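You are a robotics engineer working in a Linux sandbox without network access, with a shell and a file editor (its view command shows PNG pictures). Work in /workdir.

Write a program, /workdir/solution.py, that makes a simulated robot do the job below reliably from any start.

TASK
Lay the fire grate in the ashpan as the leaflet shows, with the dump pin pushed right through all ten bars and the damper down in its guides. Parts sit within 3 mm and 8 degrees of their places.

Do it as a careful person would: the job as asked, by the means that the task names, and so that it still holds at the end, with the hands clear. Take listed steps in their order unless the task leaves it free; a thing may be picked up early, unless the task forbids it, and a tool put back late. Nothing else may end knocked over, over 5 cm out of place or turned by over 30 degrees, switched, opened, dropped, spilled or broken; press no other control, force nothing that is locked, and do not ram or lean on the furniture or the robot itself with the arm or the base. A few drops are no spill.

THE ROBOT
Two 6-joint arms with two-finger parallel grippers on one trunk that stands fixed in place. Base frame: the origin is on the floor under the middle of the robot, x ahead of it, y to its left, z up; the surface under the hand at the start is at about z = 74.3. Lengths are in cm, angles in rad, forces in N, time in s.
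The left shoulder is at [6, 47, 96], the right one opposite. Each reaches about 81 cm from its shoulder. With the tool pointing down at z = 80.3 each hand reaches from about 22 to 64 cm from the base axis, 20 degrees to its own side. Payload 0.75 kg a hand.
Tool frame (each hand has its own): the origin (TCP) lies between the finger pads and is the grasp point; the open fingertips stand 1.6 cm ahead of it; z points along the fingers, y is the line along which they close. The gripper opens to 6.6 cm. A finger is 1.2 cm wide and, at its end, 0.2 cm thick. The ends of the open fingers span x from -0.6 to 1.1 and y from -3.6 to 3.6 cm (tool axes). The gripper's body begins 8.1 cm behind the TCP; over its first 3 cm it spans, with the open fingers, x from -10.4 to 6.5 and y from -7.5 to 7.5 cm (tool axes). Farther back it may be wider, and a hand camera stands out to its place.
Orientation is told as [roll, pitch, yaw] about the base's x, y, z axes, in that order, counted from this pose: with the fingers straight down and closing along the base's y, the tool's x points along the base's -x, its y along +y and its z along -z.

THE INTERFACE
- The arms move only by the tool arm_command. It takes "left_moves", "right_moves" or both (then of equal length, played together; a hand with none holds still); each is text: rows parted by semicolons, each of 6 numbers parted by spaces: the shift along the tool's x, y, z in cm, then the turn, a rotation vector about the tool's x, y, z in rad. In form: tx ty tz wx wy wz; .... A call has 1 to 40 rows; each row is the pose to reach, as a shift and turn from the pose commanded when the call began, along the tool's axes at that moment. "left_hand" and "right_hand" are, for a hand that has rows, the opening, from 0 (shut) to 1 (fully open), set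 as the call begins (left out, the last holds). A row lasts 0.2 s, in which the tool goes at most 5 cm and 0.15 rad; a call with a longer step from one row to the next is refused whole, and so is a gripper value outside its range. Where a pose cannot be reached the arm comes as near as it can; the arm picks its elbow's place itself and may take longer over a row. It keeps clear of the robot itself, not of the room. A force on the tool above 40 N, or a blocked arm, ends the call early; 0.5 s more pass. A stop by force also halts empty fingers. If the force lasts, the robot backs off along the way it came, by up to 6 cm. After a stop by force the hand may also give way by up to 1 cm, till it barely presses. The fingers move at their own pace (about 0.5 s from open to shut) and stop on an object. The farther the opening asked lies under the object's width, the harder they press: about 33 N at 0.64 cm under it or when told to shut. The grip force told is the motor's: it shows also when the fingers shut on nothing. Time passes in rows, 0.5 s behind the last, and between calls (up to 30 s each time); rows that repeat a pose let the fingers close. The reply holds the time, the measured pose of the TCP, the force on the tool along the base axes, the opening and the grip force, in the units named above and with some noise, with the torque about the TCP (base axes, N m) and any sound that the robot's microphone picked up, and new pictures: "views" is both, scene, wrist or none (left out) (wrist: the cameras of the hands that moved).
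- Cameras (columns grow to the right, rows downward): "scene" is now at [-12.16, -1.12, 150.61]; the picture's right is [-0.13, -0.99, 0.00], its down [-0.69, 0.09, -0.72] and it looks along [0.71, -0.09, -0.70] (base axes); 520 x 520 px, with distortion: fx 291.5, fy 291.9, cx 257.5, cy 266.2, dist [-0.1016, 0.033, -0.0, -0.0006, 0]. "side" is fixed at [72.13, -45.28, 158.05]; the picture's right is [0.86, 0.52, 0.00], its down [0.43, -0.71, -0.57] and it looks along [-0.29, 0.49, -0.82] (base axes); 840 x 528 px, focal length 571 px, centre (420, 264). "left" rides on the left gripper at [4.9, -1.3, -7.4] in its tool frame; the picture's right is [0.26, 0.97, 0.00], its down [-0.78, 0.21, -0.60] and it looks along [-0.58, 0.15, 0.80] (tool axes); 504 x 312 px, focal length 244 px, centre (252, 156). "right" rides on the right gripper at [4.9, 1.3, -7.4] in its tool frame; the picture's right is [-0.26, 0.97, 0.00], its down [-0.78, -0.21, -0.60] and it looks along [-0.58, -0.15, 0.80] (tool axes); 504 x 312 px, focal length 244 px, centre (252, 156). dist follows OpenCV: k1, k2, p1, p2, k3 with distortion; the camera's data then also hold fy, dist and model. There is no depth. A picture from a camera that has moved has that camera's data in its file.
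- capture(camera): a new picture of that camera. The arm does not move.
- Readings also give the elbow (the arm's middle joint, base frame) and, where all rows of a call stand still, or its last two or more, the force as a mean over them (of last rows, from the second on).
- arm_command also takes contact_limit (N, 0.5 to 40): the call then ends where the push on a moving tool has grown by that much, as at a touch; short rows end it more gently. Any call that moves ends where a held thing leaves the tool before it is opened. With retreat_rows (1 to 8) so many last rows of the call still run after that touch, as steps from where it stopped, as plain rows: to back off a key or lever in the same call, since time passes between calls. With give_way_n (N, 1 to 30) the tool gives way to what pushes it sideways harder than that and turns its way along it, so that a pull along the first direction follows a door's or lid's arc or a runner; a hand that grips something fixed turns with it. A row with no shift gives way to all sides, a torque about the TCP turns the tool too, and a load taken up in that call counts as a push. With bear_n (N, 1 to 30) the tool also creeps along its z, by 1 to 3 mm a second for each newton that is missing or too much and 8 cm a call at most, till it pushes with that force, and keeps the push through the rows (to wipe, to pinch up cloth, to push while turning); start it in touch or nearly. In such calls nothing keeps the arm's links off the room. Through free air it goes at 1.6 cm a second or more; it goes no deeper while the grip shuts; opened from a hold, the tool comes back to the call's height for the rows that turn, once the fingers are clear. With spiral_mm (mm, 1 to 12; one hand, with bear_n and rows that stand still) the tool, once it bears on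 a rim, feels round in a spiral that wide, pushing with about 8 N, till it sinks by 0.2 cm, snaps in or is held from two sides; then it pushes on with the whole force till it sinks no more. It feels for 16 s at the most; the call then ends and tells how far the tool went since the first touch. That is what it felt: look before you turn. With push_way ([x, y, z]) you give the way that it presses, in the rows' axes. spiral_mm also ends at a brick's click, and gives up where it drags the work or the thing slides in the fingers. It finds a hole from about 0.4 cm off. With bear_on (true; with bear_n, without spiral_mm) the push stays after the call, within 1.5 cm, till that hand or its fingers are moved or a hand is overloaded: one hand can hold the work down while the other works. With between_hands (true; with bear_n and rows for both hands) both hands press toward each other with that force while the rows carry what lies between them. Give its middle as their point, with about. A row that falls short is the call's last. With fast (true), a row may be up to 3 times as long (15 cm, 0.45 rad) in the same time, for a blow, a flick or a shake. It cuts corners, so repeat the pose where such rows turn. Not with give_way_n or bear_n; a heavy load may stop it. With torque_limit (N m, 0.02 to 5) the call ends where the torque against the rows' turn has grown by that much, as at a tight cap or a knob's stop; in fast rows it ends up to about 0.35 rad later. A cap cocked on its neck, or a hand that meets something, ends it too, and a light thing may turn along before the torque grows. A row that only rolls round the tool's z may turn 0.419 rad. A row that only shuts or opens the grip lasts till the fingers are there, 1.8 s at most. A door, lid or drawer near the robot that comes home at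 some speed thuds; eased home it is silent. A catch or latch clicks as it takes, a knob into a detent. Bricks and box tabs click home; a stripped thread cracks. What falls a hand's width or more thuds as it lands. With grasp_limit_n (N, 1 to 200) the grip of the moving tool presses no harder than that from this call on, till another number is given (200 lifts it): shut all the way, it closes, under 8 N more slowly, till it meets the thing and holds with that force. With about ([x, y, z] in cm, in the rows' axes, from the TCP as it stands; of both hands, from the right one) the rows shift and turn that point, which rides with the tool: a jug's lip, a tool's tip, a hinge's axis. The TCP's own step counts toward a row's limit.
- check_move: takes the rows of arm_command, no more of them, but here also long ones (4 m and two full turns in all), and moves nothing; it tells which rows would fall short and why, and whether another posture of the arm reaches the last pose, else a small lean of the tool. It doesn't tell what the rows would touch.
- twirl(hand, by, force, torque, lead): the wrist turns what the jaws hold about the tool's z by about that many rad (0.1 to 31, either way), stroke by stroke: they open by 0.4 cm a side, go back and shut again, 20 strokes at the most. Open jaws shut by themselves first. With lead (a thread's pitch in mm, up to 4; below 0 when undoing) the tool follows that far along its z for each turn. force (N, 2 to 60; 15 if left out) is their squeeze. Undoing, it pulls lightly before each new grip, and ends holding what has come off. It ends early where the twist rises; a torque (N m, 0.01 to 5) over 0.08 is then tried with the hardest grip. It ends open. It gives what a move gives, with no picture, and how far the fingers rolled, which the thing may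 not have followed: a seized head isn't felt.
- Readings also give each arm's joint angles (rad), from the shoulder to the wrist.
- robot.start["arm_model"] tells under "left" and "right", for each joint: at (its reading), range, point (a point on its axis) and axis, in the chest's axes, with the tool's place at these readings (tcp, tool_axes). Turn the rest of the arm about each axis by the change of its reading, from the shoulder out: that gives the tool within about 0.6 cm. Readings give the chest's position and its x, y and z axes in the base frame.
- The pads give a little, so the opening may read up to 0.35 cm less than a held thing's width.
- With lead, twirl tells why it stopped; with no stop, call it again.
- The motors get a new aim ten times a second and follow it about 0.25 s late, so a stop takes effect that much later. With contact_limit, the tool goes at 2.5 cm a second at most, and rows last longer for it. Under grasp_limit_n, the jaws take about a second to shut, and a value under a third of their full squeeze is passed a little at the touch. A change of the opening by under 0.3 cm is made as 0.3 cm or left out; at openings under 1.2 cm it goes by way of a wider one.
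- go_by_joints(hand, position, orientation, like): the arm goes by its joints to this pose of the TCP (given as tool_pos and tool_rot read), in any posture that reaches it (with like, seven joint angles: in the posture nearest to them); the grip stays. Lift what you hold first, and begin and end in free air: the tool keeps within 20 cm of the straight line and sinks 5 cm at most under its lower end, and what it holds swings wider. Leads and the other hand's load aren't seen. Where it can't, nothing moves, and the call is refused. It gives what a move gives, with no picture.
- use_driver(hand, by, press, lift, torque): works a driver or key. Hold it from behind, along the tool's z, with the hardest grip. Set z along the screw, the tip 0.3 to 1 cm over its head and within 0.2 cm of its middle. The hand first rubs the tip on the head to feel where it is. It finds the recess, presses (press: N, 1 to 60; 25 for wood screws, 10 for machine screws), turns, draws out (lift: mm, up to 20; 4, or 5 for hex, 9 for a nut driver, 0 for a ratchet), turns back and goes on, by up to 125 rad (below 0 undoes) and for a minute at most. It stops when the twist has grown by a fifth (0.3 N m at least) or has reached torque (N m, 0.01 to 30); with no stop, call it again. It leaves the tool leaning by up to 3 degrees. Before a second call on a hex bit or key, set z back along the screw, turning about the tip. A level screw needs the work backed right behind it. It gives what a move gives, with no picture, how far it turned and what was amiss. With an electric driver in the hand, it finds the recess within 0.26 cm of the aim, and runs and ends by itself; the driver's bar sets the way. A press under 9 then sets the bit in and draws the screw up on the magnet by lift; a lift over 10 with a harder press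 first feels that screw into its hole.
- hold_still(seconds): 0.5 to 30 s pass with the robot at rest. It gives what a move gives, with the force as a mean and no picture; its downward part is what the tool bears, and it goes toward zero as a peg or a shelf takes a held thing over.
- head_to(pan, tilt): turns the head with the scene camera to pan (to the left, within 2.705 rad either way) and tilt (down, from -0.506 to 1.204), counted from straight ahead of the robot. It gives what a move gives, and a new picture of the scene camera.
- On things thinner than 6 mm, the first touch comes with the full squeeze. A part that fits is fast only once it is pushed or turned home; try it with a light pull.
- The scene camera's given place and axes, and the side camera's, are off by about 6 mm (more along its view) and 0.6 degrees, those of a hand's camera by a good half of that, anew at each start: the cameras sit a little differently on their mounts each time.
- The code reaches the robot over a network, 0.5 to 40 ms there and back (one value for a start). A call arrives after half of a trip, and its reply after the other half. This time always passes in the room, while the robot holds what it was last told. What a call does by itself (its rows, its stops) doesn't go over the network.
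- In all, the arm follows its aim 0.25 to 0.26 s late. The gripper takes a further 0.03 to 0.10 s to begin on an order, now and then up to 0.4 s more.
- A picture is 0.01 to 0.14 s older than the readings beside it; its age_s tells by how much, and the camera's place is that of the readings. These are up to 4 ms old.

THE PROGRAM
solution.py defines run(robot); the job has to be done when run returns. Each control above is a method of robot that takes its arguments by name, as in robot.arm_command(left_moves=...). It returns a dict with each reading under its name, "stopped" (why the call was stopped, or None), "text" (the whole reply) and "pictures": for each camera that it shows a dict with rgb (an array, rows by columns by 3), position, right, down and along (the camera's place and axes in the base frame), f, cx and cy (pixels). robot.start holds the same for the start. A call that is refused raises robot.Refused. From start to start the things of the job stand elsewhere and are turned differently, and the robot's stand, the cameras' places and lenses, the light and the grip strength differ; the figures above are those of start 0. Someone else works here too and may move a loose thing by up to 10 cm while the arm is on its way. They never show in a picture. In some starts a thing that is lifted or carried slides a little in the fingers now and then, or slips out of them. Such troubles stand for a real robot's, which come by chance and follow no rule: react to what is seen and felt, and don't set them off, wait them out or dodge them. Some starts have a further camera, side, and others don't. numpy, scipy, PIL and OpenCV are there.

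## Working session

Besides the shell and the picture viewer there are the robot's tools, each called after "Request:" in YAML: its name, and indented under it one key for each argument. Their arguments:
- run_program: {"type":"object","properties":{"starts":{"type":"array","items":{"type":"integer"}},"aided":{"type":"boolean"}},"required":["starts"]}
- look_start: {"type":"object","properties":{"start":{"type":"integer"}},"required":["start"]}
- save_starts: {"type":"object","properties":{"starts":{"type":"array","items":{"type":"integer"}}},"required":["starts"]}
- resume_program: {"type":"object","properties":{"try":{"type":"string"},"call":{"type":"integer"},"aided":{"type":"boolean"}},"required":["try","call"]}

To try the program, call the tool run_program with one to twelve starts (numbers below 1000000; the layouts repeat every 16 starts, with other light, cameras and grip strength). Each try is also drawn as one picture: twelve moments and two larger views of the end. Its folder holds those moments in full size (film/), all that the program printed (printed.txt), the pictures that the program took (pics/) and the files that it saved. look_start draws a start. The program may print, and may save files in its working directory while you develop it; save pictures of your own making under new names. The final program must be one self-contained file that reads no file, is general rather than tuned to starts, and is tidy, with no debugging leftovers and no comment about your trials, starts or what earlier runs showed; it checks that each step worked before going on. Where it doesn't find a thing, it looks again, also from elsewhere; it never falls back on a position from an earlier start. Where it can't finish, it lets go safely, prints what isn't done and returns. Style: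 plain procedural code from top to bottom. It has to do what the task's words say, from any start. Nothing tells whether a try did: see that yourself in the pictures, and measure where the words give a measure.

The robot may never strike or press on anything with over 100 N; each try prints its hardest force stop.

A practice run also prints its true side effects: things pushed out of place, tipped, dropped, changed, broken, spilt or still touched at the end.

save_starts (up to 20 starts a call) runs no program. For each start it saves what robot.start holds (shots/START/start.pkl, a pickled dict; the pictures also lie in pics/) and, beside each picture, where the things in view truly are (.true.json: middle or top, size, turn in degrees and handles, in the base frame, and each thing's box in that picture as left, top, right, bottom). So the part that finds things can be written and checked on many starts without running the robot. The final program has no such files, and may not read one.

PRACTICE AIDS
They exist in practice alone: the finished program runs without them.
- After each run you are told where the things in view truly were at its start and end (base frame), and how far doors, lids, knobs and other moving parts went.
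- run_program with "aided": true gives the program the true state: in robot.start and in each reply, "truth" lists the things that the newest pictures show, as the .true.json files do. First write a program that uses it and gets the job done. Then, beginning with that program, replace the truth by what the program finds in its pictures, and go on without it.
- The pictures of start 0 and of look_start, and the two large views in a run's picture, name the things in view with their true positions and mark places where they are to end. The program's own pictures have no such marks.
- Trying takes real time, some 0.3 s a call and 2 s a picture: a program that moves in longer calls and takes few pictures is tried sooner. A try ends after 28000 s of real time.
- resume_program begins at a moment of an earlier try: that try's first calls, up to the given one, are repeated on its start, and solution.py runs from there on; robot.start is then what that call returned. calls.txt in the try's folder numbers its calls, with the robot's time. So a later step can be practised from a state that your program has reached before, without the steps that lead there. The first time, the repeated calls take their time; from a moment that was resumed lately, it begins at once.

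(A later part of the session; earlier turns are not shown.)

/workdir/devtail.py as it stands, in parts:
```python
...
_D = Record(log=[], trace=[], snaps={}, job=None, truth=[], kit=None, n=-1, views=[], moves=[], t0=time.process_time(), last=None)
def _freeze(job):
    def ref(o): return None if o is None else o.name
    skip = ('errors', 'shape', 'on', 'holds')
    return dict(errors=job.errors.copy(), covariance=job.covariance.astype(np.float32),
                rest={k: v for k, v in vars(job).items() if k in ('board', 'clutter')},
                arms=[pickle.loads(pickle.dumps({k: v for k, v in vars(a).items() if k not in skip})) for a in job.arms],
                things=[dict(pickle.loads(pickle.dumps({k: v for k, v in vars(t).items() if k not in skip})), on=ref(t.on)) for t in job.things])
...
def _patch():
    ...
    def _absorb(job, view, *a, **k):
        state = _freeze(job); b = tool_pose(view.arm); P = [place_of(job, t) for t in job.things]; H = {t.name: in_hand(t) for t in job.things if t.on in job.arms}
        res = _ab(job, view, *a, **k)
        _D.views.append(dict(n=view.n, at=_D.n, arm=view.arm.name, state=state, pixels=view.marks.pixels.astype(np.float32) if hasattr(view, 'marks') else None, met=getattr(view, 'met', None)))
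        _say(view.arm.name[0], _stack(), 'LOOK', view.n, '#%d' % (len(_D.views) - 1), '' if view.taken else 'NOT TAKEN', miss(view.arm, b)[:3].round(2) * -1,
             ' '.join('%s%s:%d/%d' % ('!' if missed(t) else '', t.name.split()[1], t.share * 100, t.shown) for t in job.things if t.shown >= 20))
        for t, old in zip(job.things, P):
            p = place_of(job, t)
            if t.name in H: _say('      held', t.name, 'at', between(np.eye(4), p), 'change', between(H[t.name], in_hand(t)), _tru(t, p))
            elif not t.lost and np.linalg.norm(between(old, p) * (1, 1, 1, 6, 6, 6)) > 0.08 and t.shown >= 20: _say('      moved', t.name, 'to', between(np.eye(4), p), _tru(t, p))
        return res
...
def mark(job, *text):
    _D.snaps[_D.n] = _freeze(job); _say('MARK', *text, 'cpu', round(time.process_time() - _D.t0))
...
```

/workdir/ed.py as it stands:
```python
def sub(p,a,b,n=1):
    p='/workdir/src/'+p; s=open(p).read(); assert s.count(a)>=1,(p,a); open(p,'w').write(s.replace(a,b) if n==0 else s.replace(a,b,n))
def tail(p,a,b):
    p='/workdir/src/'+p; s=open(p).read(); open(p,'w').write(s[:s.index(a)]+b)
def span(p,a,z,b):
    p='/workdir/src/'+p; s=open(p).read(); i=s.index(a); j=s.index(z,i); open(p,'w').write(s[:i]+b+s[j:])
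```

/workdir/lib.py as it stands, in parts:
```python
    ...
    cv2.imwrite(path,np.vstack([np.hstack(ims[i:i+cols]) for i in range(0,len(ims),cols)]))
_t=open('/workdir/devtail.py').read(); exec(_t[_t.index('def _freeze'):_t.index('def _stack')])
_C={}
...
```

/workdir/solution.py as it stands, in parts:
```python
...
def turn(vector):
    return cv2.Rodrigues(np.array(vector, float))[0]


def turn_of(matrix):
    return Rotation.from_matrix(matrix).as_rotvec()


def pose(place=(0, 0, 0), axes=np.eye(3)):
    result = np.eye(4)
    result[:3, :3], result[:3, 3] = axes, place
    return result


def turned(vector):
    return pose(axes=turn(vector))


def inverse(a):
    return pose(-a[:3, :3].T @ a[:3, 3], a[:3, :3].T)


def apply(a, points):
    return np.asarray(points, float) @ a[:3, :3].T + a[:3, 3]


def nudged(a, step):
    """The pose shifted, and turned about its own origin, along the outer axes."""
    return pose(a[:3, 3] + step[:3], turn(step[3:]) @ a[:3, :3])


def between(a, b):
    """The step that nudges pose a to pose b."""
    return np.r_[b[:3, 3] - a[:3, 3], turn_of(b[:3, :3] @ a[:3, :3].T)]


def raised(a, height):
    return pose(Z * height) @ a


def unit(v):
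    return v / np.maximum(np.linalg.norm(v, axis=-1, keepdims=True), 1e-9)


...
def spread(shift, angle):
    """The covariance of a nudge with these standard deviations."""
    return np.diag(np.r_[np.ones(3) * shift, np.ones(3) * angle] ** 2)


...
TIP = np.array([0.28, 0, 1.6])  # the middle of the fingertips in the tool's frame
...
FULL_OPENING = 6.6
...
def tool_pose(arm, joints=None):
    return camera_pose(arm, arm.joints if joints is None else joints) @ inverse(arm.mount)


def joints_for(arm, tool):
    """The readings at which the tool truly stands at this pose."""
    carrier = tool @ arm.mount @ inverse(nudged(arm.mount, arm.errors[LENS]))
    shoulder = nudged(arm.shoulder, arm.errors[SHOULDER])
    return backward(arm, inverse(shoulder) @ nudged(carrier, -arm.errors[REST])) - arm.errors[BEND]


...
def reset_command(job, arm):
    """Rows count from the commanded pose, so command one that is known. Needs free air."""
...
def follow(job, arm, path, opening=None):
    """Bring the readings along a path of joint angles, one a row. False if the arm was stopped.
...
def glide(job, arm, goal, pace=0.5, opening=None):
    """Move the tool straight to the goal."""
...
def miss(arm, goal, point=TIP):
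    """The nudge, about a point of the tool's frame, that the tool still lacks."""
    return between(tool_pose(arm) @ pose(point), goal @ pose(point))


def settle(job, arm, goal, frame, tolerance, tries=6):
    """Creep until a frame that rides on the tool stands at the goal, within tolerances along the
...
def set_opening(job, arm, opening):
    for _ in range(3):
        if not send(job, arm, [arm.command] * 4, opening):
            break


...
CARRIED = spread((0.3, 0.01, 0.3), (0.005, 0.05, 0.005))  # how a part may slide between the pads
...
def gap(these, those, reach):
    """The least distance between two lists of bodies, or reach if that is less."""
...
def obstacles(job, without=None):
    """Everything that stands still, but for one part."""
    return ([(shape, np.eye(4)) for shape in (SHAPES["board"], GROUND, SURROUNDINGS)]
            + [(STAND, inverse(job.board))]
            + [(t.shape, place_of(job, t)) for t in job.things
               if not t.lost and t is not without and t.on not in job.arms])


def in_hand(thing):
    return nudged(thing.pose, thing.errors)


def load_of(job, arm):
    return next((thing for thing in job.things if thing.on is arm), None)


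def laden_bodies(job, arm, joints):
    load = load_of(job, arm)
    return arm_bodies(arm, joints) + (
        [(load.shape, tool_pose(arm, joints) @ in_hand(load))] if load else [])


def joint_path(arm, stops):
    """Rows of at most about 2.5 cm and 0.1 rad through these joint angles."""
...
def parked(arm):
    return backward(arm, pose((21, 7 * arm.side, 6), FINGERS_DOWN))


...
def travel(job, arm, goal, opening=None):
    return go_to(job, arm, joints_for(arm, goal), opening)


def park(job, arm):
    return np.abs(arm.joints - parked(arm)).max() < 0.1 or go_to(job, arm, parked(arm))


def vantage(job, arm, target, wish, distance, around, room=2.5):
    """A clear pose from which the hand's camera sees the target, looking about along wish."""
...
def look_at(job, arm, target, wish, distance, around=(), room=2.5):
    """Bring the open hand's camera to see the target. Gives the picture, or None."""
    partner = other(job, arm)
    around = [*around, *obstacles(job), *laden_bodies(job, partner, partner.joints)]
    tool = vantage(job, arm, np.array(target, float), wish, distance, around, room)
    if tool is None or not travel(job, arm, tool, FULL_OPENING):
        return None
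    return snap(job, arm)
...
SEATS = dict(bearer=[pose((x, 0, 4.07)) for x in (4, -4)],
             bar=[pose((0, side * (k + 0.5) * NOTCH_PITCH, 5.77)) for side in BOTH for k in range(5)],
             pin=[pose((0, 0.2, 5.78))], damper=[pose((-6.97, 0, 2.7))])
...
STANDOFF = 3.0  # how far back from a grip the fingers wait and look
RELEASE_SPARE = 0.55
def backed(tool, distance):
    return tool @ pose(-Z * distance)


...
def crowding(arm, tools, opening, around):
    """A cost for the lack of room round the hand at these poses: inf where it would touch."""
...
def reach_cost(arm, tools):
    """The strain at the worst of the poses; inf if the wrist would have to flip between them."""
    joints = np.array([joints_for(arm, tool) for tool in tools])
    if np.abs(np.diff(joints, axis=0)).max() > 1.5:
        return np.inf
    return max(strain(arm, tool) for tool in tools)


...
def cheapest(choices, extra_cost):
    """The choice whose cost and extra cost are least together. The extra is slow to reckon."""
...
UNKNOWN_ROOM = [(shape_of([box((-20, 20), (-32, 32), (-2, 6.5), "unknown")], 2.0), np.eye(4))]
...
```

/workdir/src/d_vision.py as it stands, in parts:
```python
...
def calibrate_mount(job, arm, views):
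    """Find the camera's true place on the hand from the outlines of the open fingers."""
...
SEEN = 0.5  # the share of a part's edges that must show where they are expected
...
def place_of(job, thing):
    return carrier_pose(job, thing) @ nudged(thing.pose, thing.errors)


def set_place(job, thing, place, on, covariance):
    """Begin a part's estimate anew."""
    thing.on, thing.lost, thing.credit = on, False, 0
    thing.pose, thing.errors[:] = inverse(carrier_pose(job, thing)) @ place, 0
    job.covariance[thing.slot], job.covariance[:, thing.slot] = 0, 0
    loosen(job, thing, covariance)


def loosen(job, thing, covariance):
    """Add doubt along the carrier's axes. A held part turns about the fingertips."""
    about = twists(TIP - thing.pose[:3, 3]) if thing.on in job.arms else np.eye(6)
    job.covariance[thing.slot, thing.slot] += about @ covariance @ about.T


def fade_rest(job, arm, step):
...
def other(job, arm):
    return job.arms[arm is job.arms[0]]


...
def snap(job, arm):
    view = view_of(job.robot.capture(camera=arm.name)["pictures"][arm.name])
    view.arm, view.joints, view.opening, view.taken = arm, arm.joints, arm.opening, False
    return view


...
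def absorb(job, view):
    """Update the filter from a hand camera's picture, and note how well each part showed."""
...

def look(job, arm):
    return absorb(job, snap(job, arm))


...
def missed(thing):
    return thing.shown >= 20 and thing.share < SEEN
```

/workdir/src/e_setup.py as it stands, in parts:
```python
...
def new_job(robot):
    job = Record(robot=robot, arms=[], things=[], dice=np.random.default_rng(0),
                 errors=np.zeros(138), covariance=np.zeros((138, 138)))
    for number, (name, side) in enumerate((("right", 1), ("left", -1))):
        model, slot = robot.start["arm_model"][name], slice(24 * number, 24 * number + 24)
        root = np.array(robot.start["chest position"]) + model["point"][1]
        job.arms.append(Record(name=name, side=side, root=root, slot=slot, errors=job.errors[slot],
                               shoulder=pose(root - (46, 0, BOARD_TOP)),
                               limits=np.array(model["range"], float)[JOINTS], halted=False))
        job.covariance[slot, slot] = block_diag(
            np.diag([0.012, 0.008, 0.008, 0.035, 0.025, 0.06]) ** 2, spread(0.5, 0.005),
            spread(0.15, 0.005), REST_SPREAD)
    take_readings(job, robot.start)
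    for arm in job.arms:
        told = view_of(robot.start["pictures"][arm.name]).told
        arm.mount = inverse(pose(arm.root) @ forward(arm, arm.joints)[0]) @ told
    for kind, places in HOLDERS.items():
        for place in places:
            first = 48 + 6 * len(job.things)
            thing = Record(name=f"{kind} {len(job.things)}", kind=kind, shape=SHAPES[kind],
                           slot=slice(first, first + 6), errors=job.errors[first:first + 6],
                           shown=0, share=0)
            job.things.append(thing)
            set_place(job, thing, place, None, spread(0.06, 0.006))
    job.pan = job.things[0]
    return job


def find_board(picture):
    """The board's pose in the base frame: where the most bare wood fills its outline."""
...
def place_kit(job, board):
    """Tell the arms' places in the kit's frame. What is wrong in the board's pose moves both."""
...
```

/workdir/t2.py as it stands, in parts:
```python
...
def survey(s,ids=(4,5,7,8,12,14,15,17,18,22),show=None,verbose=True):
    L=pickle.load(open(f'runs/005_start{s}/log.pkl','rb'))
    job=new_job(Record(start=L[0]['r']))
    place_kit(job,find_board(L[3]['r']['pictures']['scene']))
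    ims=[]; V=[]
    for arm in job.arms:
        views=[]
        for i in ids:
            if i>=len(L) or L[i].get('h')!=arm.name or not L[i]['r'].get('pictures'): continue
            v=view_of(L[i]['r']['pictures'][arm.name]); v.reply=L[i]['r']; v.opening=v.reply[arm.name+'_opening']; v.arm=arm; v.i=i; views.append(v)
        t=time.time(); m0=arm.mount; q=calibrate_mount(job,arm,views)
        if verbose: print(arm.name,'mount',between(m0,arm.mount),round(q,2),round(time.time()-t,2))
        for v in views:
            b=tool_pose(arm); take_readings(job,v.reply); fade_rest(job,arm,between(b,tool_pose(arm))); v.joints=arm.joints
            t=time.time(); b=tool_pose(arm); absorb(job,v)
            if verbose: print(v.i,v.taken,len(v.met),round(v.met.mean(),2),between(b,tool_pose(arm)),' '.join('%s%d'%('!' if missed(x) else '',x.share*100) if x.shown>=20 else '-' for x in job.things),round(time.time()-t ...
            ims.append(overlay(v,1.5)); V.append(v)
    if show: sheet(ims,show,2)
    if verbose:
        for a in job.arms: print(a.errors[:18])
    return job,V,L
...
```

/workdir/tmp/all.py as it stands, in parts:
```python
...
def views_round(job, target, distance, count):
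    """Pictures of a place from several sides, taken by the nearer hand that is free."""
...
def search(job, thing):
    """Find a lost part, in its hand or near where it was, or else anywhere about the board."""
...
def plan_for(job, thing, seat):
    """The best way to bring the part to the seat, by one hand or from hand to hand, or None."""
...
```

```bash
cd /workdir && cat > src/h_skills.py <<'E'
# ---------------------------------------------------------------- handling

ON_THE_BOARD = spread((0.3, 0.3, 0.05), (0.01, 0.01, 0.03))
SLIPPED = spread((0.6, 0.03, 0.6), (0.08, 0.25, 0.03))


def spot(job, eyes, thing, doubt):
    """Look for a part near where it should be, once more with this much more doubt if need be.
    False, and the part counts as lost, if the pictures show that it isn't there."""
    views = [snap(job, arm) for arm in eyes]
    for extra in (0 * doubt, doubt):
        loosen(job, thing, extra)
        shown = met = 0
        for view in views:
            absorb(job, view)
            shown, met = shown + thing.shown, met + thing.shown * thing.share
        if shown < 20 or met >= SEEN * shown:
            return True
    thing.lost = True
    return False


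def gripping(arm):
    return max(arm.grip.width - 0.45, 0.08) < arm.opening < arm.grip.width + 0.3


def holding(job, eyes, thing):
    """Whether the part is still in its hand, and the arm free. Measures its place there anew."""
    return gripping(thing.on) and not thing.on.halted and spot(job, eyes, thing, SLIPPED)


def grasp(job, thing, arm, grip, opening):
    """Close the hand on a part that lies or is held out. If that fails, the hand backs off."""
    def goal(back):
        return backed(place_of(job, thing) @ grip.tool, back)

    def fail():
        set_opening(job, arm, opening)
        glide(job, arm, backed(tool_pose(arm), STANDOFF))
        grip.failed.append(thing.name)
        return False

    offered = thing.on in job.arms
    backs = [2 * STANDOFF] * offered + [STANDOFF, 1.4, 0]
    if not travel(job, arm, goal(backs[0]), opening):
        grip.failed.append(thing.name)
        return False
    for back in backs[1:]:
        if not spot(job, [arm], thing, SLIPPED if offered else ON_THE_BOARD):
            return fail()
        glide(job, arm, goal(back))
        settle(job, arm, goal(back) @ pose(TIP), pose(TIP),
               (0.12 + 0.1 * back, 0.12, 0.12 + 0.2 * back + grip.short, 0.03, 0.05, 0.02))
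    if arm.halted:
        return fail()
    set_opening(job, arm, 0)
    arm.grip = grip
    if not gripping(arm):
        thing.lost = True
        return fail()
    pinched = pose(apply(grip.tool, TIP))
    ideal, found = inverse(grip.tool) @ pinched, inverse(tool_pose(arm)) @ place_of(job, thing) @ pinched
    held = nudged(ideal, between(ideal, found) * (1, 0, 1, 0, 1, 0)) @ inverse(pinched)
    set_place(job, thing, tool_pose(arm) @ held, arm, spread((0.12, 0.03, 0.12), (0.02, 0.04, 0.01)))
    return True


def lift(job, thing):
    arm, place = thing.on, place_of(job, thing)
    height = next((height for height in (4, 6, 8)
                   if gap([(thing.shape, raised(place, height))], obstacles(job), 1.2) >= 1.2), 10)
    glide(job, arm, raised(tool_pose(arm), height), 0.6)
    loosen(job, thing, CARRIED)
    return holding(job, [arm], thing)


def carry(job, thing, goal):
    return travel(job, thing.on, goal @ inverse(in_hand(thing)))


def steer(job, thing, goal, tolerance=None, point=(0, 0, 0)):
    """Bring the held part straight to the goal, and a point of it within the tolerances, if any."""
    arm, held = thing.on, in_hand(thing)
    if glide(job, arm, goal @ inverse(held)) and tolerance is not None:
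        settle(job, arm, goal @ pose(point), held @ pose(point), tolerance)


def let_go(job, thing, place, on):
    """Open the hand a little and back it off. The part is then expected at this place."""
    arm = thing.on
    set_opening(job, arm, max(arm.opening + 0.2 + RELEASE_SPARE, 1.3))
    set_place(job, thing, place, on, spread(0.12, 0.02))
    glide(job, arm, backed(tool_pose(arm), STANDOFF), 0.6)


def hand_over(job, thing, plan):
    giver, taker, grip = plan.pick.arm, plan.put.arm, plan.put.grip
    park(job, taker)
    if not (carry(job, thing, plan.meeting) and holding(job, [giver], thing)
            and grasp(job, thing, taker, grip, grip.opening)):
        return False
    set_opening(job, giver, giver.grip.opening)
    glide(job, giver, backed(tool_pose(giver), 2 * STANDOFF), 0.6)
    loosen(job, thing, CARRIED)
    return holding(job, [giver, taker], thing)


def set_down(job, thing):
    """Lay a held part on a free patch of the board. There it has to be found anew."""
    def crowded(choice):
        room = gap([(thing.shape, raised(choice.place, 0.7))], around, 0.9)
        tools = [backed(choice.place @ tool, back) for back in (0, STANDOFF)]
        return np.inf if room < 0.2 else 4 * (0.9 - room) + crowding(arm, tools, arm.opening + 1, around)

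    arm, tool, around = thing.on, inverse(in_hand(thing)), obstacles(job)
    axes = place_of(job, thing)[:3, :3]
    length = axes[:, thing.shape.half.argmax()]
    level = Rotation.align_vectors(unit(length * (1, 1, 0)), length)[0].as_matrix() @ axes
    heading = np.arctan2(length[1], length[0])
    choices = []
    for x, y, yaw, up, lean in product((-12.5, -9.5, 0, 9.5), range(-20, 21, 5), range(4), (0.2, 0.6), (level, axes)):
        place = pose((x, y, up - (thing.shape.dots @ lean[2]).min()), turn(Z * (yaw * np.pi / 2 - heading)) @ lean)
        if (np.abs(apply(place, thing.shape.dots)[:, :2]) < (15, 26)).all():
            cost = reach_cost(arm, [place @ tool, raised(place @ tool, 5)]) + 3 * up + 3 * (lean is axes)
            choices.append(Record(place=place, cost=cost + 0.1 * np.linalg.norm(place[:2, 3])))
    best = cheapest(choices, crowded)
    if best is None or not carry(job, thing, raised(best.place, 4)):
        return False
    steer(job, thing, best.place)
    let_go(job, thing, place_of(job, thing), None)
    thing.lost = True
    return True


def post_watcher(job, arm, target, wish, tools):
    """Bring the free hand's camera to watch the other at work. Gives the cameras to use."""
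    watcher = other(job, arm)
    around = obstacles(job) + [body for tool in [*tools, tool_pose(arm)]
                               for body in laden_bodies(job, arm, joints_for(arm, tool))]
    for distance in (27, 32, 38):
        post = vantage(job, watcher, apply(place_of(job, job.pan), target), wish, distance, around, 3.5)
        if post is not None:
            there = np.abs(miss(watcher, post)).max() < 0.5 and watcher.opening > 6
            if there or travel(job, watcher, post, FULL_OPENING):
                return [watcher, arm]
    park(job, watcher)
    return [arm]


# Where a part hovers over its seat, where it is aimed, and within what tolerances.
STATIONS = dict(
    bearer=(5.0 * Z, 3.3 * Z, (0.07, 0.15, 0.2, 0.025, 0.04, 0.01)),
    bar=(3.2 * Z, 1.9 * Z, (0.15, 0.1, 0.2, 0.04, 0.025, 0.02)),
    damper=(4.8 * Z - X, 4.5 * Z - 0.35 * X, (0.15, 0.1, 0.2, 0.015, 0.03, 0.008)))


def lower_in(job, thing, seat, release):
    """Set a held bearer, bar or damper down into its seat. The damper feels its way down the
    pan's front wall, which leads it behind the lips of the guides."""
    def goal(shift):
        return place_of(job, job.pan) @ seat @ pose(shift, release[:3, :3])

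    def height():
        return between(goal(release[:3, 3]), place_of(job, thing))[2]

    arm, (hover, aim, tolerance), front = thing.on, STATIONS[thing.kind], thing.kind == "damper"
    tools = [goal(shift) @ inverse(in_hand(thing)) for shift in (hover + 3 * Z, 0 * Z)]
    if not carry(job, thing, goal(hover)):
        return False
    eyes = post_watcher(job, arm, (-7, 0, 5) if front else (0, 0, 6),
                        (0.35 if front else 0.1, -0.8 * arm.side, -0.6), tools)
    for _ in range(3):
        for _ in range(3):
            if not holding(job, eyes, thing):
                return False
            if np.all(np.abs(between(place_of(job, thing), goal(aim))) < 1.5 * np.array(tolerance)):
                break
            steer(job, thing, goal(aim), tolerance)
        trail = arm.trail
        if front:
            steer(job, thing, goal(4.3 * Z + 0.15 * X) @ turned(-0.04 * Y))
            steer(job, thing, goal(2.9 * Z + 0.1 * X) @ turned(-0.03 * Y))
            if not holding(job, eyes, thing):
                return False
        steer(job, thing, goal(release[:3, 3]))
        for limit in (1.5, 1.0, 0.6):
            if 0.15 < height() < limit:
                steer(job, thing, goal(release[:3, 3]))
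        if not holding(job, eyes, thing):
            return False
        if height() < 0.5:
            let_go(job, thing, place_of(job, job.pan) @ seat @ turned(Z * turn_of(release[:3, :3])[2]), job.pan)
            return spot(job, eyes, thing, spread(0.5, 0.1))
        arm.trail = trail
        glide(job, arm, raised(tool_pose(arm), hover[2] - height() - release[2, 3]))
        loosen(job, thing, CARRIED)
    return False


PIN_POINT = 10.9 * Y
PIN_ENTRY = -9.0 * Y  # the first hole, from the pin's seat


def threaded(job, thing, seat):
    """Whether the pin's point has entered the hole in the pan's wall."""
    here = inverse(place_of(job, job.pan) @ seat) @ place_of(job, thing)
    hole = apply(inverse(here), PIN_ENTRY)
    return thing.kind == "pin" and here[1, 1] > 0.9 and np.hypot(*hole[::2]) < 0.6 and hole[1] < 10.9


def push_pin(job, thing, seat, release):
    """Push the held pin through the pan's walls and the bars, up to its knob. Where it catches,
    it is drawn back a little and tried with its point led another way."""
    def goal(short, wiggle=0 * Y):
        return (place_of(job, job.pan) @ seat @ pose(PIN_ENTRY, turn(wiggle))
                @ pose(-PIN_ENTRY - Y * short, release[:3, :3]))

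    def lack():
        return between(place_of(job, thing), goal(0))[:3] @ goal(0)[:3, 1]

    arm, begun = thing.on, threaded(job, thing, seat)
    if begun:
        axes = goal(0)[:3, :3].T @ place_of(job, thing)[:3, :3]
        release = release @ turned(Y * np.arctan2(axes[0, 2], axes[2, 2]))
    elif not carry(job, thing, goal(22)):
        return False
    eyes = post_watcher(job, arm, (0, -13, 6), (0.3, -0.6, -0.7),
                        [goal(short) @ inverse(in_hand(thing)) for short in (22, 10, 0)])
    for short in () if begun else (21.3, 20.6, 20.6):
        if not holding(job, eyes, thing):
            return False
        steer(job, thing, goal(short), (0.08, 0.2, 0.08, 0.012, 1, 0.012), PIN_POINT)
    stalls, wiggle = 0, 0 * Y
    while holding(job, eyes, thing) and lack() > 0.08 and stalls < 8:
        before, trail = lack(), arm.trail
        steer(job, thing, goal(max(before - 2.2, -0.25), wiggle))
        if not holding(job, eyes[:1], thing) or lack() < 0.15:
            break
        if before - lack() < 0.5 * min(before, 2.2):
            stalls, arm.trail = stalls + 1, trail
            wiggle = 0.02 * (X * np.cos(2.4 * stalls) + Z * np.sin(2.4 * stalls))
            steer(job, thing, goal(lack() + 0.8, wiggle))
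    if not threaded(job, thing, seat):
        return False
    lost = thing.lost or not gripping(arm)
    let_go(job, thing, place_of(job, thing), job.pan)
    thing.lost = lost
    return not lost and spot(job, eyes, thing, spread(0.5, 0.02))


E
cat > src/z_run.py <<'E'
# ---------------------------------------------------------------- the job


def survey(job, arm, distance):
    """Look at the hand's half of the board from several sides. That shows the arm's errors, and
    which parts aren't in their holders."""
    side = arm.side
    views = [look_at(job, arm, target, wish, distance + more, UNKNOWN_ROOM, 3.0) for target, wish, more in (
        ((-5, -14 * side, 1), (0.6, 0, -0.8), 6), ((-11, -10 * side, 1), (-0.1, 0.6 * side, -0.8), 0),
        ((0, -4 * side, 3), (0.2, 0.7 * side, -0.7), 0), ((7, -16 * side, 1), (0.7, 0, -0.7), 1),
        ((-3, -20 * side, 1), (0.4, 0.4 * side, -0.8), -1))]
    views = [view for view in views if view]
    if len(views) < 3 or not any(calibrate_mount(job, arm, views) > 0.85 for _ in range(3)):
        return False
    now, doubt = arm.joints, job.covariance.copy()
    for last_round in (False, False, True):
        job.covariance, counts = doubt.copy(), 0
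        for view in views:
            arm.joints = view.joints
            fade_rest(job, arm, np.ones(6))
            absorb(job, view)
            counts += np.array([(t.shown, t.shown * t.share) for t in job.things])
        for thing, (shown, met) in zip(job.things, counts):
            thing.credit = 0
            if last_round and thing.pose[1, 3] * side < 3 and shown > 40 and met < 0.62 * shown:
                thing.lost = True
    arm.joints = now
    print(arm.name, " ".join(f"{t.name.split()[1]}:{met / max(shown, 1):.2f}/{shown:.0f}" for t, (shown, met) in zip(job.things, counts)))
    return sum(view.taken for view in views) >= 3


def set_up(job):
    """Find the board, and survey it with both hands' cameras."""
    for pan, tilt in ((0, 0.9), (0.25, 0.75), (-0.25, 1.05)):
        board = find_board(job.robot.head_to(pan=pan, tilt=tilt)["pictures"]["scene"])
        if board is not None:
            break
    else:
        return False
    place_kit(job, board)
    for arm in job.arms:
        reset_command(job, arm)
    for arm in job.arms:
        follow(job, arm, joint_path(arm, [arm.joints, parked(arm)]), FULL_OPENING)
    for arm in job.arms:
        free_arm(job, arm)
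        if not (survey(job, arm, 24) or free_arm(job, arm) or survey(job, arm, 28)):
            return False
        park(job, arm)
    return True


def free_arm(job, arm):
    """After a stop, raise the hand clear, and give the arm a known command again."""
    if arm.halted:
        arm.halted = False
        glide(job, arm, raised(tool_pose(arm), 5))
        arm.halted = False
    if arm.adrift and (load_of(job, arm) is None and park(job, arm) or tool_pose(arm)[2, 3] > 13):
        reset_command(job, arm)


def seat_of(job, thing):
    """The number of the seat that the part lies in, or None."""
    if thing.lost or thing.on in job.arms:
        return None
    for number, seat in enumerate(SEATS[thing.kind]):
        here = inverse(place_of(job, job.pan) @ seat) @ place_of(job, thing)
        alike = dict(pin=here[1, 1], damper=min(here[1, 1], here[2, 2])).get(
            thing.kind, min(abs(here[1, 1]), here[2, 2]))
        if np.linalg.norm(here[:3, 3]) < 0.27 and alike > np.cos(0.125):
            return number
    return None


def open_seats(job):
    """The seats that are still empty, in the leaflet's order, each with its kind of part."""
    taken = {(thing.kind, seat_of(job, thing)) for thing in job.things[1:]}
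    return [(kind, seat) for kind, seats in SEATS.items() for number, seat in enumerate(seats)
            if (kind, number) not in taken]


def take_stock(job):
    """Free the arms, and search for the parts that slipped or are no longer where they were."""
    for arm in job.arms:
        load = load_of(job, arm)
        if load and not gripping(arm):
            set_place(job, load, place_of(job, load), None, ON_THE_BOARD)
            load.lost = True
        free_arm(job, arm)
    covered = any(thing.kind == "bar" and thing.on is job.pan for thing in job.things)
    for thing in job.things:
        if thing.credit < -25 and not (covered and thing.kind == "bearer"):
            thing.lost = True
    for thing in job.things:
        if thing.lost:
            mark(job, "search", thing.name)
            found = search(job, thing)
            print("search", thing.name, found, between(np.eye(4), place_of(job, thing)), [(round(f.score), f.shown, round(f.gap, 2)) for f in sorted(job.fits, key=lambda f: -f.score)[:4]])
            if not found and thing.on in job.arms:
                set_down(job, thing)
            if found and thing is not job.pan and seat_of(job, thing) is not None:
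                set_place(job, thing, place_of(job, thing), job.pan, spread(0.05, 0.01))


def choose_part(job, kind, seat):
    """The part to lay in this seat, and the plan for it. One that is held or lies on the pan
    goes first; then those on the seat's side of the board."""
    def in_the_way(thing):
        dots = apply(inverse(place_of(job, job.pan)) @ place_of(job, thing), thing.shape.dots)
        return thing.on in job.arms or (np.abs(dots[:, :2]) < (6.7, 9)).all(1).any()

    near = Y * 12 * np.sign(seat[1, 3] or job.board[1, 3])
    loose = [t for t in job.things if t.kind == kind and not t.lost and seat_of(job, t) is None]
    loose.sort(key=lambda t: (t.on not in job.arms, not in_the_way(t),
                              np.linalg.norm(place_of(job, t)[:3, 3] - near) + 4 * t.failures))
    best = None, None
    for thing in loose:
        plan = plan_for(job, thing, seat)
        if plan and (best[1] is None or plan.cost < best[1].cost - 1):
            best = thing, plan
        if thing.on in job.arms or best[1] and (best[1].cost < 6 or in_the_way(best[0])):
            break
    return best


def lay(job, thing, seat, plan):
    """Carry out a plan, checking every step."""
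    if thing.on not in job.arms:
        pick, begun = plan.pick, threaded(job, thing, seat)
        if other(job, pick.arm).opening < 6:
            park(job, other(job, pick.arm))
        if not (grasp(job, thing, pick.arm, pick.grip, pick.opening) and (begun or lift(job, thing))):
            return False
        mark(job, thing.name, "lifted")
        revised = plan_for(job, thing, seat)
        if revised and (revised.put.arm is pick.arm or plan.put.arm is not pick.arm):
            plan = revised
    if plan.put.arm is not thing.on and not hand_over(job, thing, plan):
        return False
    put_in = push_pin if thing.kind == "pin" else lower_in
    return put_in(job, thing, seat, plan.put.release) and seat_of(job, thing) is not None


def assemble(job):
    """Fill the seats in order until a last look round shows them all filled, or too much fails."""
    failures, inspected = 0, False
    while failures < 16:
        take_stock(job)
        mark(job, "stock")
        if not open_seats(job):
            if inspected:
                return
            for y in (-6, 6):
                views_round(job, apply(place_of(job, job.pan), (-2, y, 5)), 24, 2)
            inspected = True
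            continue
        kind, seat = open_seats(job)[0]
        thing, plan = choose_part(job, kind, seat)
        held = next((t for t in job.things if t.on in job.arms), None)
        inspected = False
        if held and (held is not thing or held.failures % 3 == 2):
            held.failures += 1
            failures += not set_down(job, held)
            print("set down", held.name)
        elif plan is None:
            print("no plan", kind)
            failures += 6
            for thing in job.things:
                thing.lost |= thing.kind == kind and seat_of(job, thing) is None
        else:
            ok = lay(job, thing, seat, plan)
            print(thing.name, ok, round(plan.cost, 1), plan.pick.arm.name[0] + plan.put.arm.name[0], between(seat, in_hand(thing))[:3].round(2) if thing.on is job.pan else "")
            if not ok:
                failures, thing.failures = failures + 1, thing.failures + 1


def run(robot):
    job = new_job(robot)
    if not set_up(job):
        print("Not done: the kit's board could not be made out, so nothing was laid.")
        return
    assemble(job)
    wind_up(job)


def wind_up(job):
    for arm in job.arms:
        free_arm(job, arm)
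        load = load_of(job, arm)
        if load and not set_down(job, load):
            steer(job, load, raised(place_of(job, load), -gap([(load.shape, place_of(job, load))], obstacles(job), 20)))
            let_go(job, load, place_of(job, load), None)
    for arm in job.arms:
        free_arm(job, arm)
        park(job, arm)
    missing = [kind for kind, _ in open_seats(job)]
    if missing:
        print("Not done, still to be put in:",
              ", ".join(f"{kind} x {missing.count(kind)}" for kind in SEATS if kind in missing))
    else:
        print("The grate is laid, the pin pushed through and the damper down.")
E
python - <<'E'
from ed import *
sub('e_setup.py','shown=0, share=0)','shown=0, share=0, failures=0)')
span('d_vision.py','def look(job, arm):','\0','') if False else None
p='src/d_vision.py'; s=open(p).read(); s=s[:s.index('def look(job, arm):')]; open(p,'w').write(s)
s=open('devtail.py').read()
s=s.replace("def _freeze(job):","def _freeze(job):",1).replace("'!' if missed(t) else ''","'!' if t.share < SEEN else ''")
s=s.replace("    job.pan = job.things[0]\n","    job.pan = job.things[0]\n    for a in job.arms: vars(a).setdefault('halted', False)\n    for t in job.things: vars(t).setdefault('credit', 0); vars(t).setdefault('failures', 0)\n")
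open('devtail.py','w').write(s)
for f in ('lib.py','t2.py'):
    s=open(f).read().replace("missed(t)","t.share<SEEN").replace("missed(x)","x.share<SEEN"); open(f,'w').write(s)
E
cat > tmp/r1.py <<'E'
def resumed(job):
    assemble(job)
    wind_up(job)
E
python resume.py 016_start13 421 tmp/r1.py; python -m pyflakes solution.py 2>&1 | head
```

```text
python3.13: No module named pyflakes
```

Request:
resume_program:
  try: "016_start13"
  call: 422
  aided: true

```text
start 13: the program ran to its end; ended at 735 s after 51 calls; force stops 0; side effects: none; picture: runs/017_start13/film.png
truly, at the start (base frame, cm): notched bearer middle [58.5, 13.5, 77.4], turned -90.0 degrees; notched bearer middle [58.5, -13.5, 77.4], turned -90.0 degrees; fire bar middle [46.0, 12.8, 76.7], turned -90.0 degrees; fire bar middle [46.0, 15.7, 76.7], turned -90.0 degrees; fire bar middle [46.0, 18.6, 76.7], turned -90.0 degrees; fire bar middle [46.0, 21.5, 76.7], turned -90.0 degrees; fire bar middle [46.0, 24.4, 76.7], turned -90.0 degrees; fire bar middle [46.0, -12.8, 76.7], turned -90.0 degrees; fire bar middle [46.0, -15.7, 76.7], turned -90.0 degrees; fire bar middle [46.0, -18.6, 76.7], turned -90.0 degrees; fire bar middle [46.0, -21.5, 76.7], turned -90.0 degrees; fire bar middle [46.0, -24.4, 76.7], turned -90.0 degrees; damper middle [33.4, -15.0, 77.7], turned -90.0 degrees; dump pin middle [33.4, 13.5, 77.2], turned 0.0 degrees; ashpan middle [45.6, 0.0, 79.0], turned -90.0 degrees; grate kit board middle [46.0, 0.0, 75.9], turned -90.0 degrees
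truly, at the end (base frame, cm): notched bearer middle [42.0, -0.1, 79.6], turned -90.0 degrees; notched bearer middle [50.0, -0.1, 79.6], turned -90.0 degrees; fire bar middle [46.1, 0.8, 81.3], turned -90.0 degrees; fire bar middle [46.0, 2.5, 81.3], turned 90.0 degrees; fire bar middle [46.1, 4.1, 81.3], turned 90.0 degrees; fire bar middle [46.1, 5.8, 81.3], turned -90.0 degrees; fire bar middle [46.0, 7.4, 81.3], turned 90.0 degrees; fire bar middle [46.0, -0.8, 81.3], turned -90.0 degrees; fire bar middle [46.0, -2.5, 81.3], turned 90.0 degrees; fire bar middle [46.0, -4.2, 81.3], turned 90.0 degrees; fire bar middle [46.0, -5.8, 81.3], turned 90.0 degrees; fire bar middle [46.0, -7.5, 81.3], turned 90.0 degrees; damper middle [38.0, 0.0, 78.2], turned -90.0 degrees; dump pin middle [46.1, 0.1, 81.2], turned 180.0 degrees; engine lamp middle [32.3, 45.0, 77.3], turned -90.0 degrees; grease cup middle [32.5, 38.5, 75.8], turned -90.0 degrees
damper 14 True 0.3 rr [-0.05  0.02  0.  ]
The grate is laid, the pin pushed through and the damper down.
```

```bash
cd /workdir && ls && wc -l src/*.py && cat build.sh && cat devtail.py && cat ed.py
```

```text
build.sh
crop.py
dev1.py
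dev10.py
dev2.py
dev3.py
dev4.py
dev5.py
dev6.py
dev7.py
dev8.py
dev9.py
dev_math.py
devfit.py
devmodel.py
devtail.py
ed.py
kin.py
lib.py
mont.py
mont2.py
pics
prog2.py
prog3.py
prog4.py
prog5.py
resume.py
rp.py
runs
shots
solution.py
src
start0
sv.py
t1.py
t2.py
t3.py
t4.py
t5.py
t6.py
t7.py
t8.py
t9.py
ta.py
tb.py
tf.py
tg.py
th.py
tmp
up.py
v4
   75 src/a_math.py
  163 src/b_shapes.py
  216 src/c_arms.py
  357 src/d_vision.py
   71 src/e_setup.py
  147 src/f_clear.py
  241 src/fb_find.py
  245 src/g_grips.py
  250 src/h_skills.py
  202 src/z_run.py
 1967 total
#!/bin/sh
cd /workdir; cat src/*.py > solution.py
[ "$1" = final ] || cat devtail.py >> solution.py
python -c "import ast;ast.parse(open('solution.py').read())"


# ---- development wrapper
import pickle, time, traceback, inspect, base64, zlib
np.set_printoptions(precision=3, suppress=True, linewidth=220)
RESUME = None
_D = Record(log=[], trace=[], snaps={}, job=None, truth=[], kit=None, n=-1, views=[], moves=[], t0=time.process_time(), last=None)
def _freeze(job):
    def ref(o): return None if o is None else o.name
    skip = ('errors', 'shape', 'on', 'holds')
    return dict(errors=job.errors.copy(), covariance=job.covariance.astype(np.float32),
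                rest={k: v for k, v in vars(job).items() if k in ('board', 'clutter')},
                arms=[pickle.loads(pickle.dumps({k: v for k, v in vars(a).items() if k not in skip})) for a in job.arms],
                things=[dict(pickle.loads(pickle.dumps({k: v for k, v in vars(t).items() if k not in skip})), on=ref(t.on)) for t in job.things])
def _thaw(state, robot=None):
    job = Record(robot=robot, dice=np.random.default_rng(0), errors=state['errors'].copy(), covariance=state['covariance'].astype(float) + 1e-10 * np.eye(len(state['errors'])), **state['rest'])
    job.arms = [Record(**a) for a in pickle.loads(pickle.dumps(state['arms']))]; job.things = [Record(**t) for t in pickle.loads(pickle.dumps(state['things']))]
    named = {o.name: o for o in job.arms + job.things}
    for o in job.arms + job.things: o.errors = job.errors[o.slot]
    for t in job.things: t.shape, t.on = SHAPES[t.kind], named.get(t.on)
    job.pan = job.things[0]
    for a in job.arms: vars(a).setdefault('halted', False)
    for t in job.things: vars(t).setdefault('credit', 0); vars(t).setdefault('failures', 0)
    return job
def _stack():
    f = inspect.currentframe(); out = []
    while f:
        n = f.f_code.co_name
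        if f.f_globals is globals() and n[0] not in '_<' and n not in ('run', 'send', 'snap', 'look', 'follow', 'call'): out.append(n)
        f = f.f_back
    return '/'.join(out[::-1][-3:])
def _say(*a): _D.trace.append(' '.join(map(str, (_D.n,) + a)))
def _tru(t, p):
    if _D.kit is None or not _D.truth: return ''
    name = {'bar': 'fire bar', 'bearer': 'notched bearer', 'pin': 'dump pin', 'damper': 'damper', 'pan': 'ashpan'}[t.kind]
    c = apply(p, t.shape.middle if t.kind in ('pan', 'damper') else np.zeros(3))
    C = [np.array(x['centre']) - _D.kit - c for x in _D.truth if x['name'] == name]
    return 'truth-est %s' % min(C, key=np.linalg.norm).round(2) if C else ''
def _wrap(robot):
    def method(name):
        def call(**kw):
            _D.n += 1
            try:
                r = getattr(robot, name)(**kw)
            except robot.Refused as e:
                _D.log.append(dict(name=name, kw=kw, refused=str(e))); _say('REFUSED', name, str(e)); raise
            small = dict(r); small['pictures'] = {c: dict(p, rgb=cv2.imencode('.png', p['rgb'])[1]) for c, p in r.get('pictures', {}).items()}
            _D.log.append(dict(name=name, kw=kw, r=small)); _D.last = r
            if r.get('truth'): _D.truth = r['truth']
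            if r.get('stopped') or r.get('sound'): _say('EVENT', name, r.get('stopped'), r.get('sound'))
            return r
        return call
    B = [x for x in robot.start.get('truth', []) if x['name'] == 'grate kit board']
    if B: _D.kit = np.r_[B[0]['centre'][:2], 75.5]
    return Record(start=robot.start, Refused=robot.Refused, **{n: method(n) for n in ('arm_command', 'capture', 'head_to', 'go_by_joints', 'hold_still', 'check_move')})
def _patch():
    G = globals(); _nj, _fo, _so, _sn, _ab = new_job, follow, set_opening, snap, absorb
    def _new_job(robot): _D.job = _nj(robot); return _D.job
    def _follow(job, arm, path, *a, **k):
        j0, c0 = arm.joints, arm.command
        ok = _fo(job, arm, path, *a, **k); r = _D.last
        if not len(path): return ok
        _D.moves.append(dict(arm=arm.name, j0=j0, c0=c0, j1=arm.joints, c1=arm.command, path=np.array(path), ok=ok, load=getattr(load_of(job, arm), 'kind', None), where=_stack()))
        _say(arm.name[0], _stack(), len(path), 'tip', apply(tool_pose(arm), TIP).round(2), 'miss', miss(arm, tool_pose(arm, path[-1]))[:3].round(2), ((path[-1] - arm.joints) * 1e3).round().astype(int), 'o', arm.opening, 't', r['t'], '' if ok else ('STOP', [v for k, v in r.items() if 'reach' in k]))
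        return ok
    def _set_opening(job, arm, o, *a, **k):
        ok = _so(job, arm, o, *a, **k)
        _say(arm.name[0], _stack(), 'open', round(o, 2), '->', arm.opening, 'force', _D.last[arm.name + '_finger_force'])
        return ok
    def _snap(job, arm, *a):
        v = _sn(job, arm, *a); v.n = _D.n; return v
    def _absorb(job, view, *a, **k):
        state = _freeze(job); b = tool_pose(view.arm); P = [place_of(job, t) for t in job.things]; H = {t.name: in_hand(t) for t in job.things if t.on in job.arms}
        res = _ab(job, view, *a, **k)
        _D.views.append(dict(n=view.n, at=_D.n, arm=view.arm.name, state=state, pixels=view.marks.pixels.astype(np.float32) if hasattr(view, 'marks') else None, met=getattr(view, 'met', None)))
        _say(view.arm.name[0], _stack(), 'LOOK', view.n, '#%d' % (len(_D.views) - 1), '' if view.taken else 'NOT TAKEN', miss(view.arm, b)[:3].round(2) * -1,
             ' '.join('%s%s:%d/%d' % ('!' if t.share < SEEN else '', t.name.split()[1], t.share * 100, t.shown) for t in job.things if t.shown >= 20))
        for t, old in zip(job.things, P):
            p = place_of(job, t)
            if t.name in H: _say('      held', t.name, 'at', between(np.eye(4), p), 'change', between(H[t.name], in_hand(t)), _tru(t, p))
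            elif not t.lost and np.linalg.norm(between(old, p) * (1, 1, 1, 6, 6, 6)) > 0.08 and t.shown >= 20: _say('      moved', t.name, 'to', between(np.eye(4), p), _tru(t, p))
        return res
    G.update(new_job=_new_job, follow=_follow, set_opening=_set_opening, snap=_snap, absorb=_absorb)
def mark(job, *text):
    _D.snaps[_D.n] = _freeze(job); _say('MARK', *text, 'cpu', round(time.process_time() - _D.t0))
_run = run
def run(robot):
    _patch()
    try:
        if RESUME:
            _D.n, state, _D.kit = pickle.loads(zlib.decompress(base64.b64decode(RESUME))); _D.log = [None] * (_D.n + 1)
            kit = _D.kit; w = _wrap(robot); _D.kit = kit; _D.job = _thaw(state, w); _D.last = robot.start; resumed(_D.job)
        else:
            _run(_wrap(robot))
    except Exception:
        print(traceback.format_exc())
    if _D.job: mark(_D.job, 'end')
    open('trace.txt', 'w').write('\n'.join(_D.trace) + '\n')
    pickle.dump(dict(start=robot.start, log=_D.log, views=_D.views, snaps=_D.snaps, kit=_D.kit, moves=_D.moves), open('log.pkl', 'wb'))
def sub(p,a,b,n=1):
    p='/workdir/src/'+p; s=open(p).read(); assert s.count(a)>=1,(p,a); open(p,'w').write(s.replace(a,b) if n==0 else s.replace(a,b,n))
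def tail(p,a,b):
    p='/workdir/src/'+p; s=open(p).read(); open(p,'w').write(s[:s.index(a)]+b)
def span(p,a,z,b):
    p='/workdir/src/'+p; s=open(p).read(); i=s.index(a); j=s.index(z,i); open(p,'w').write(s[:i]+b+s[j:])
```

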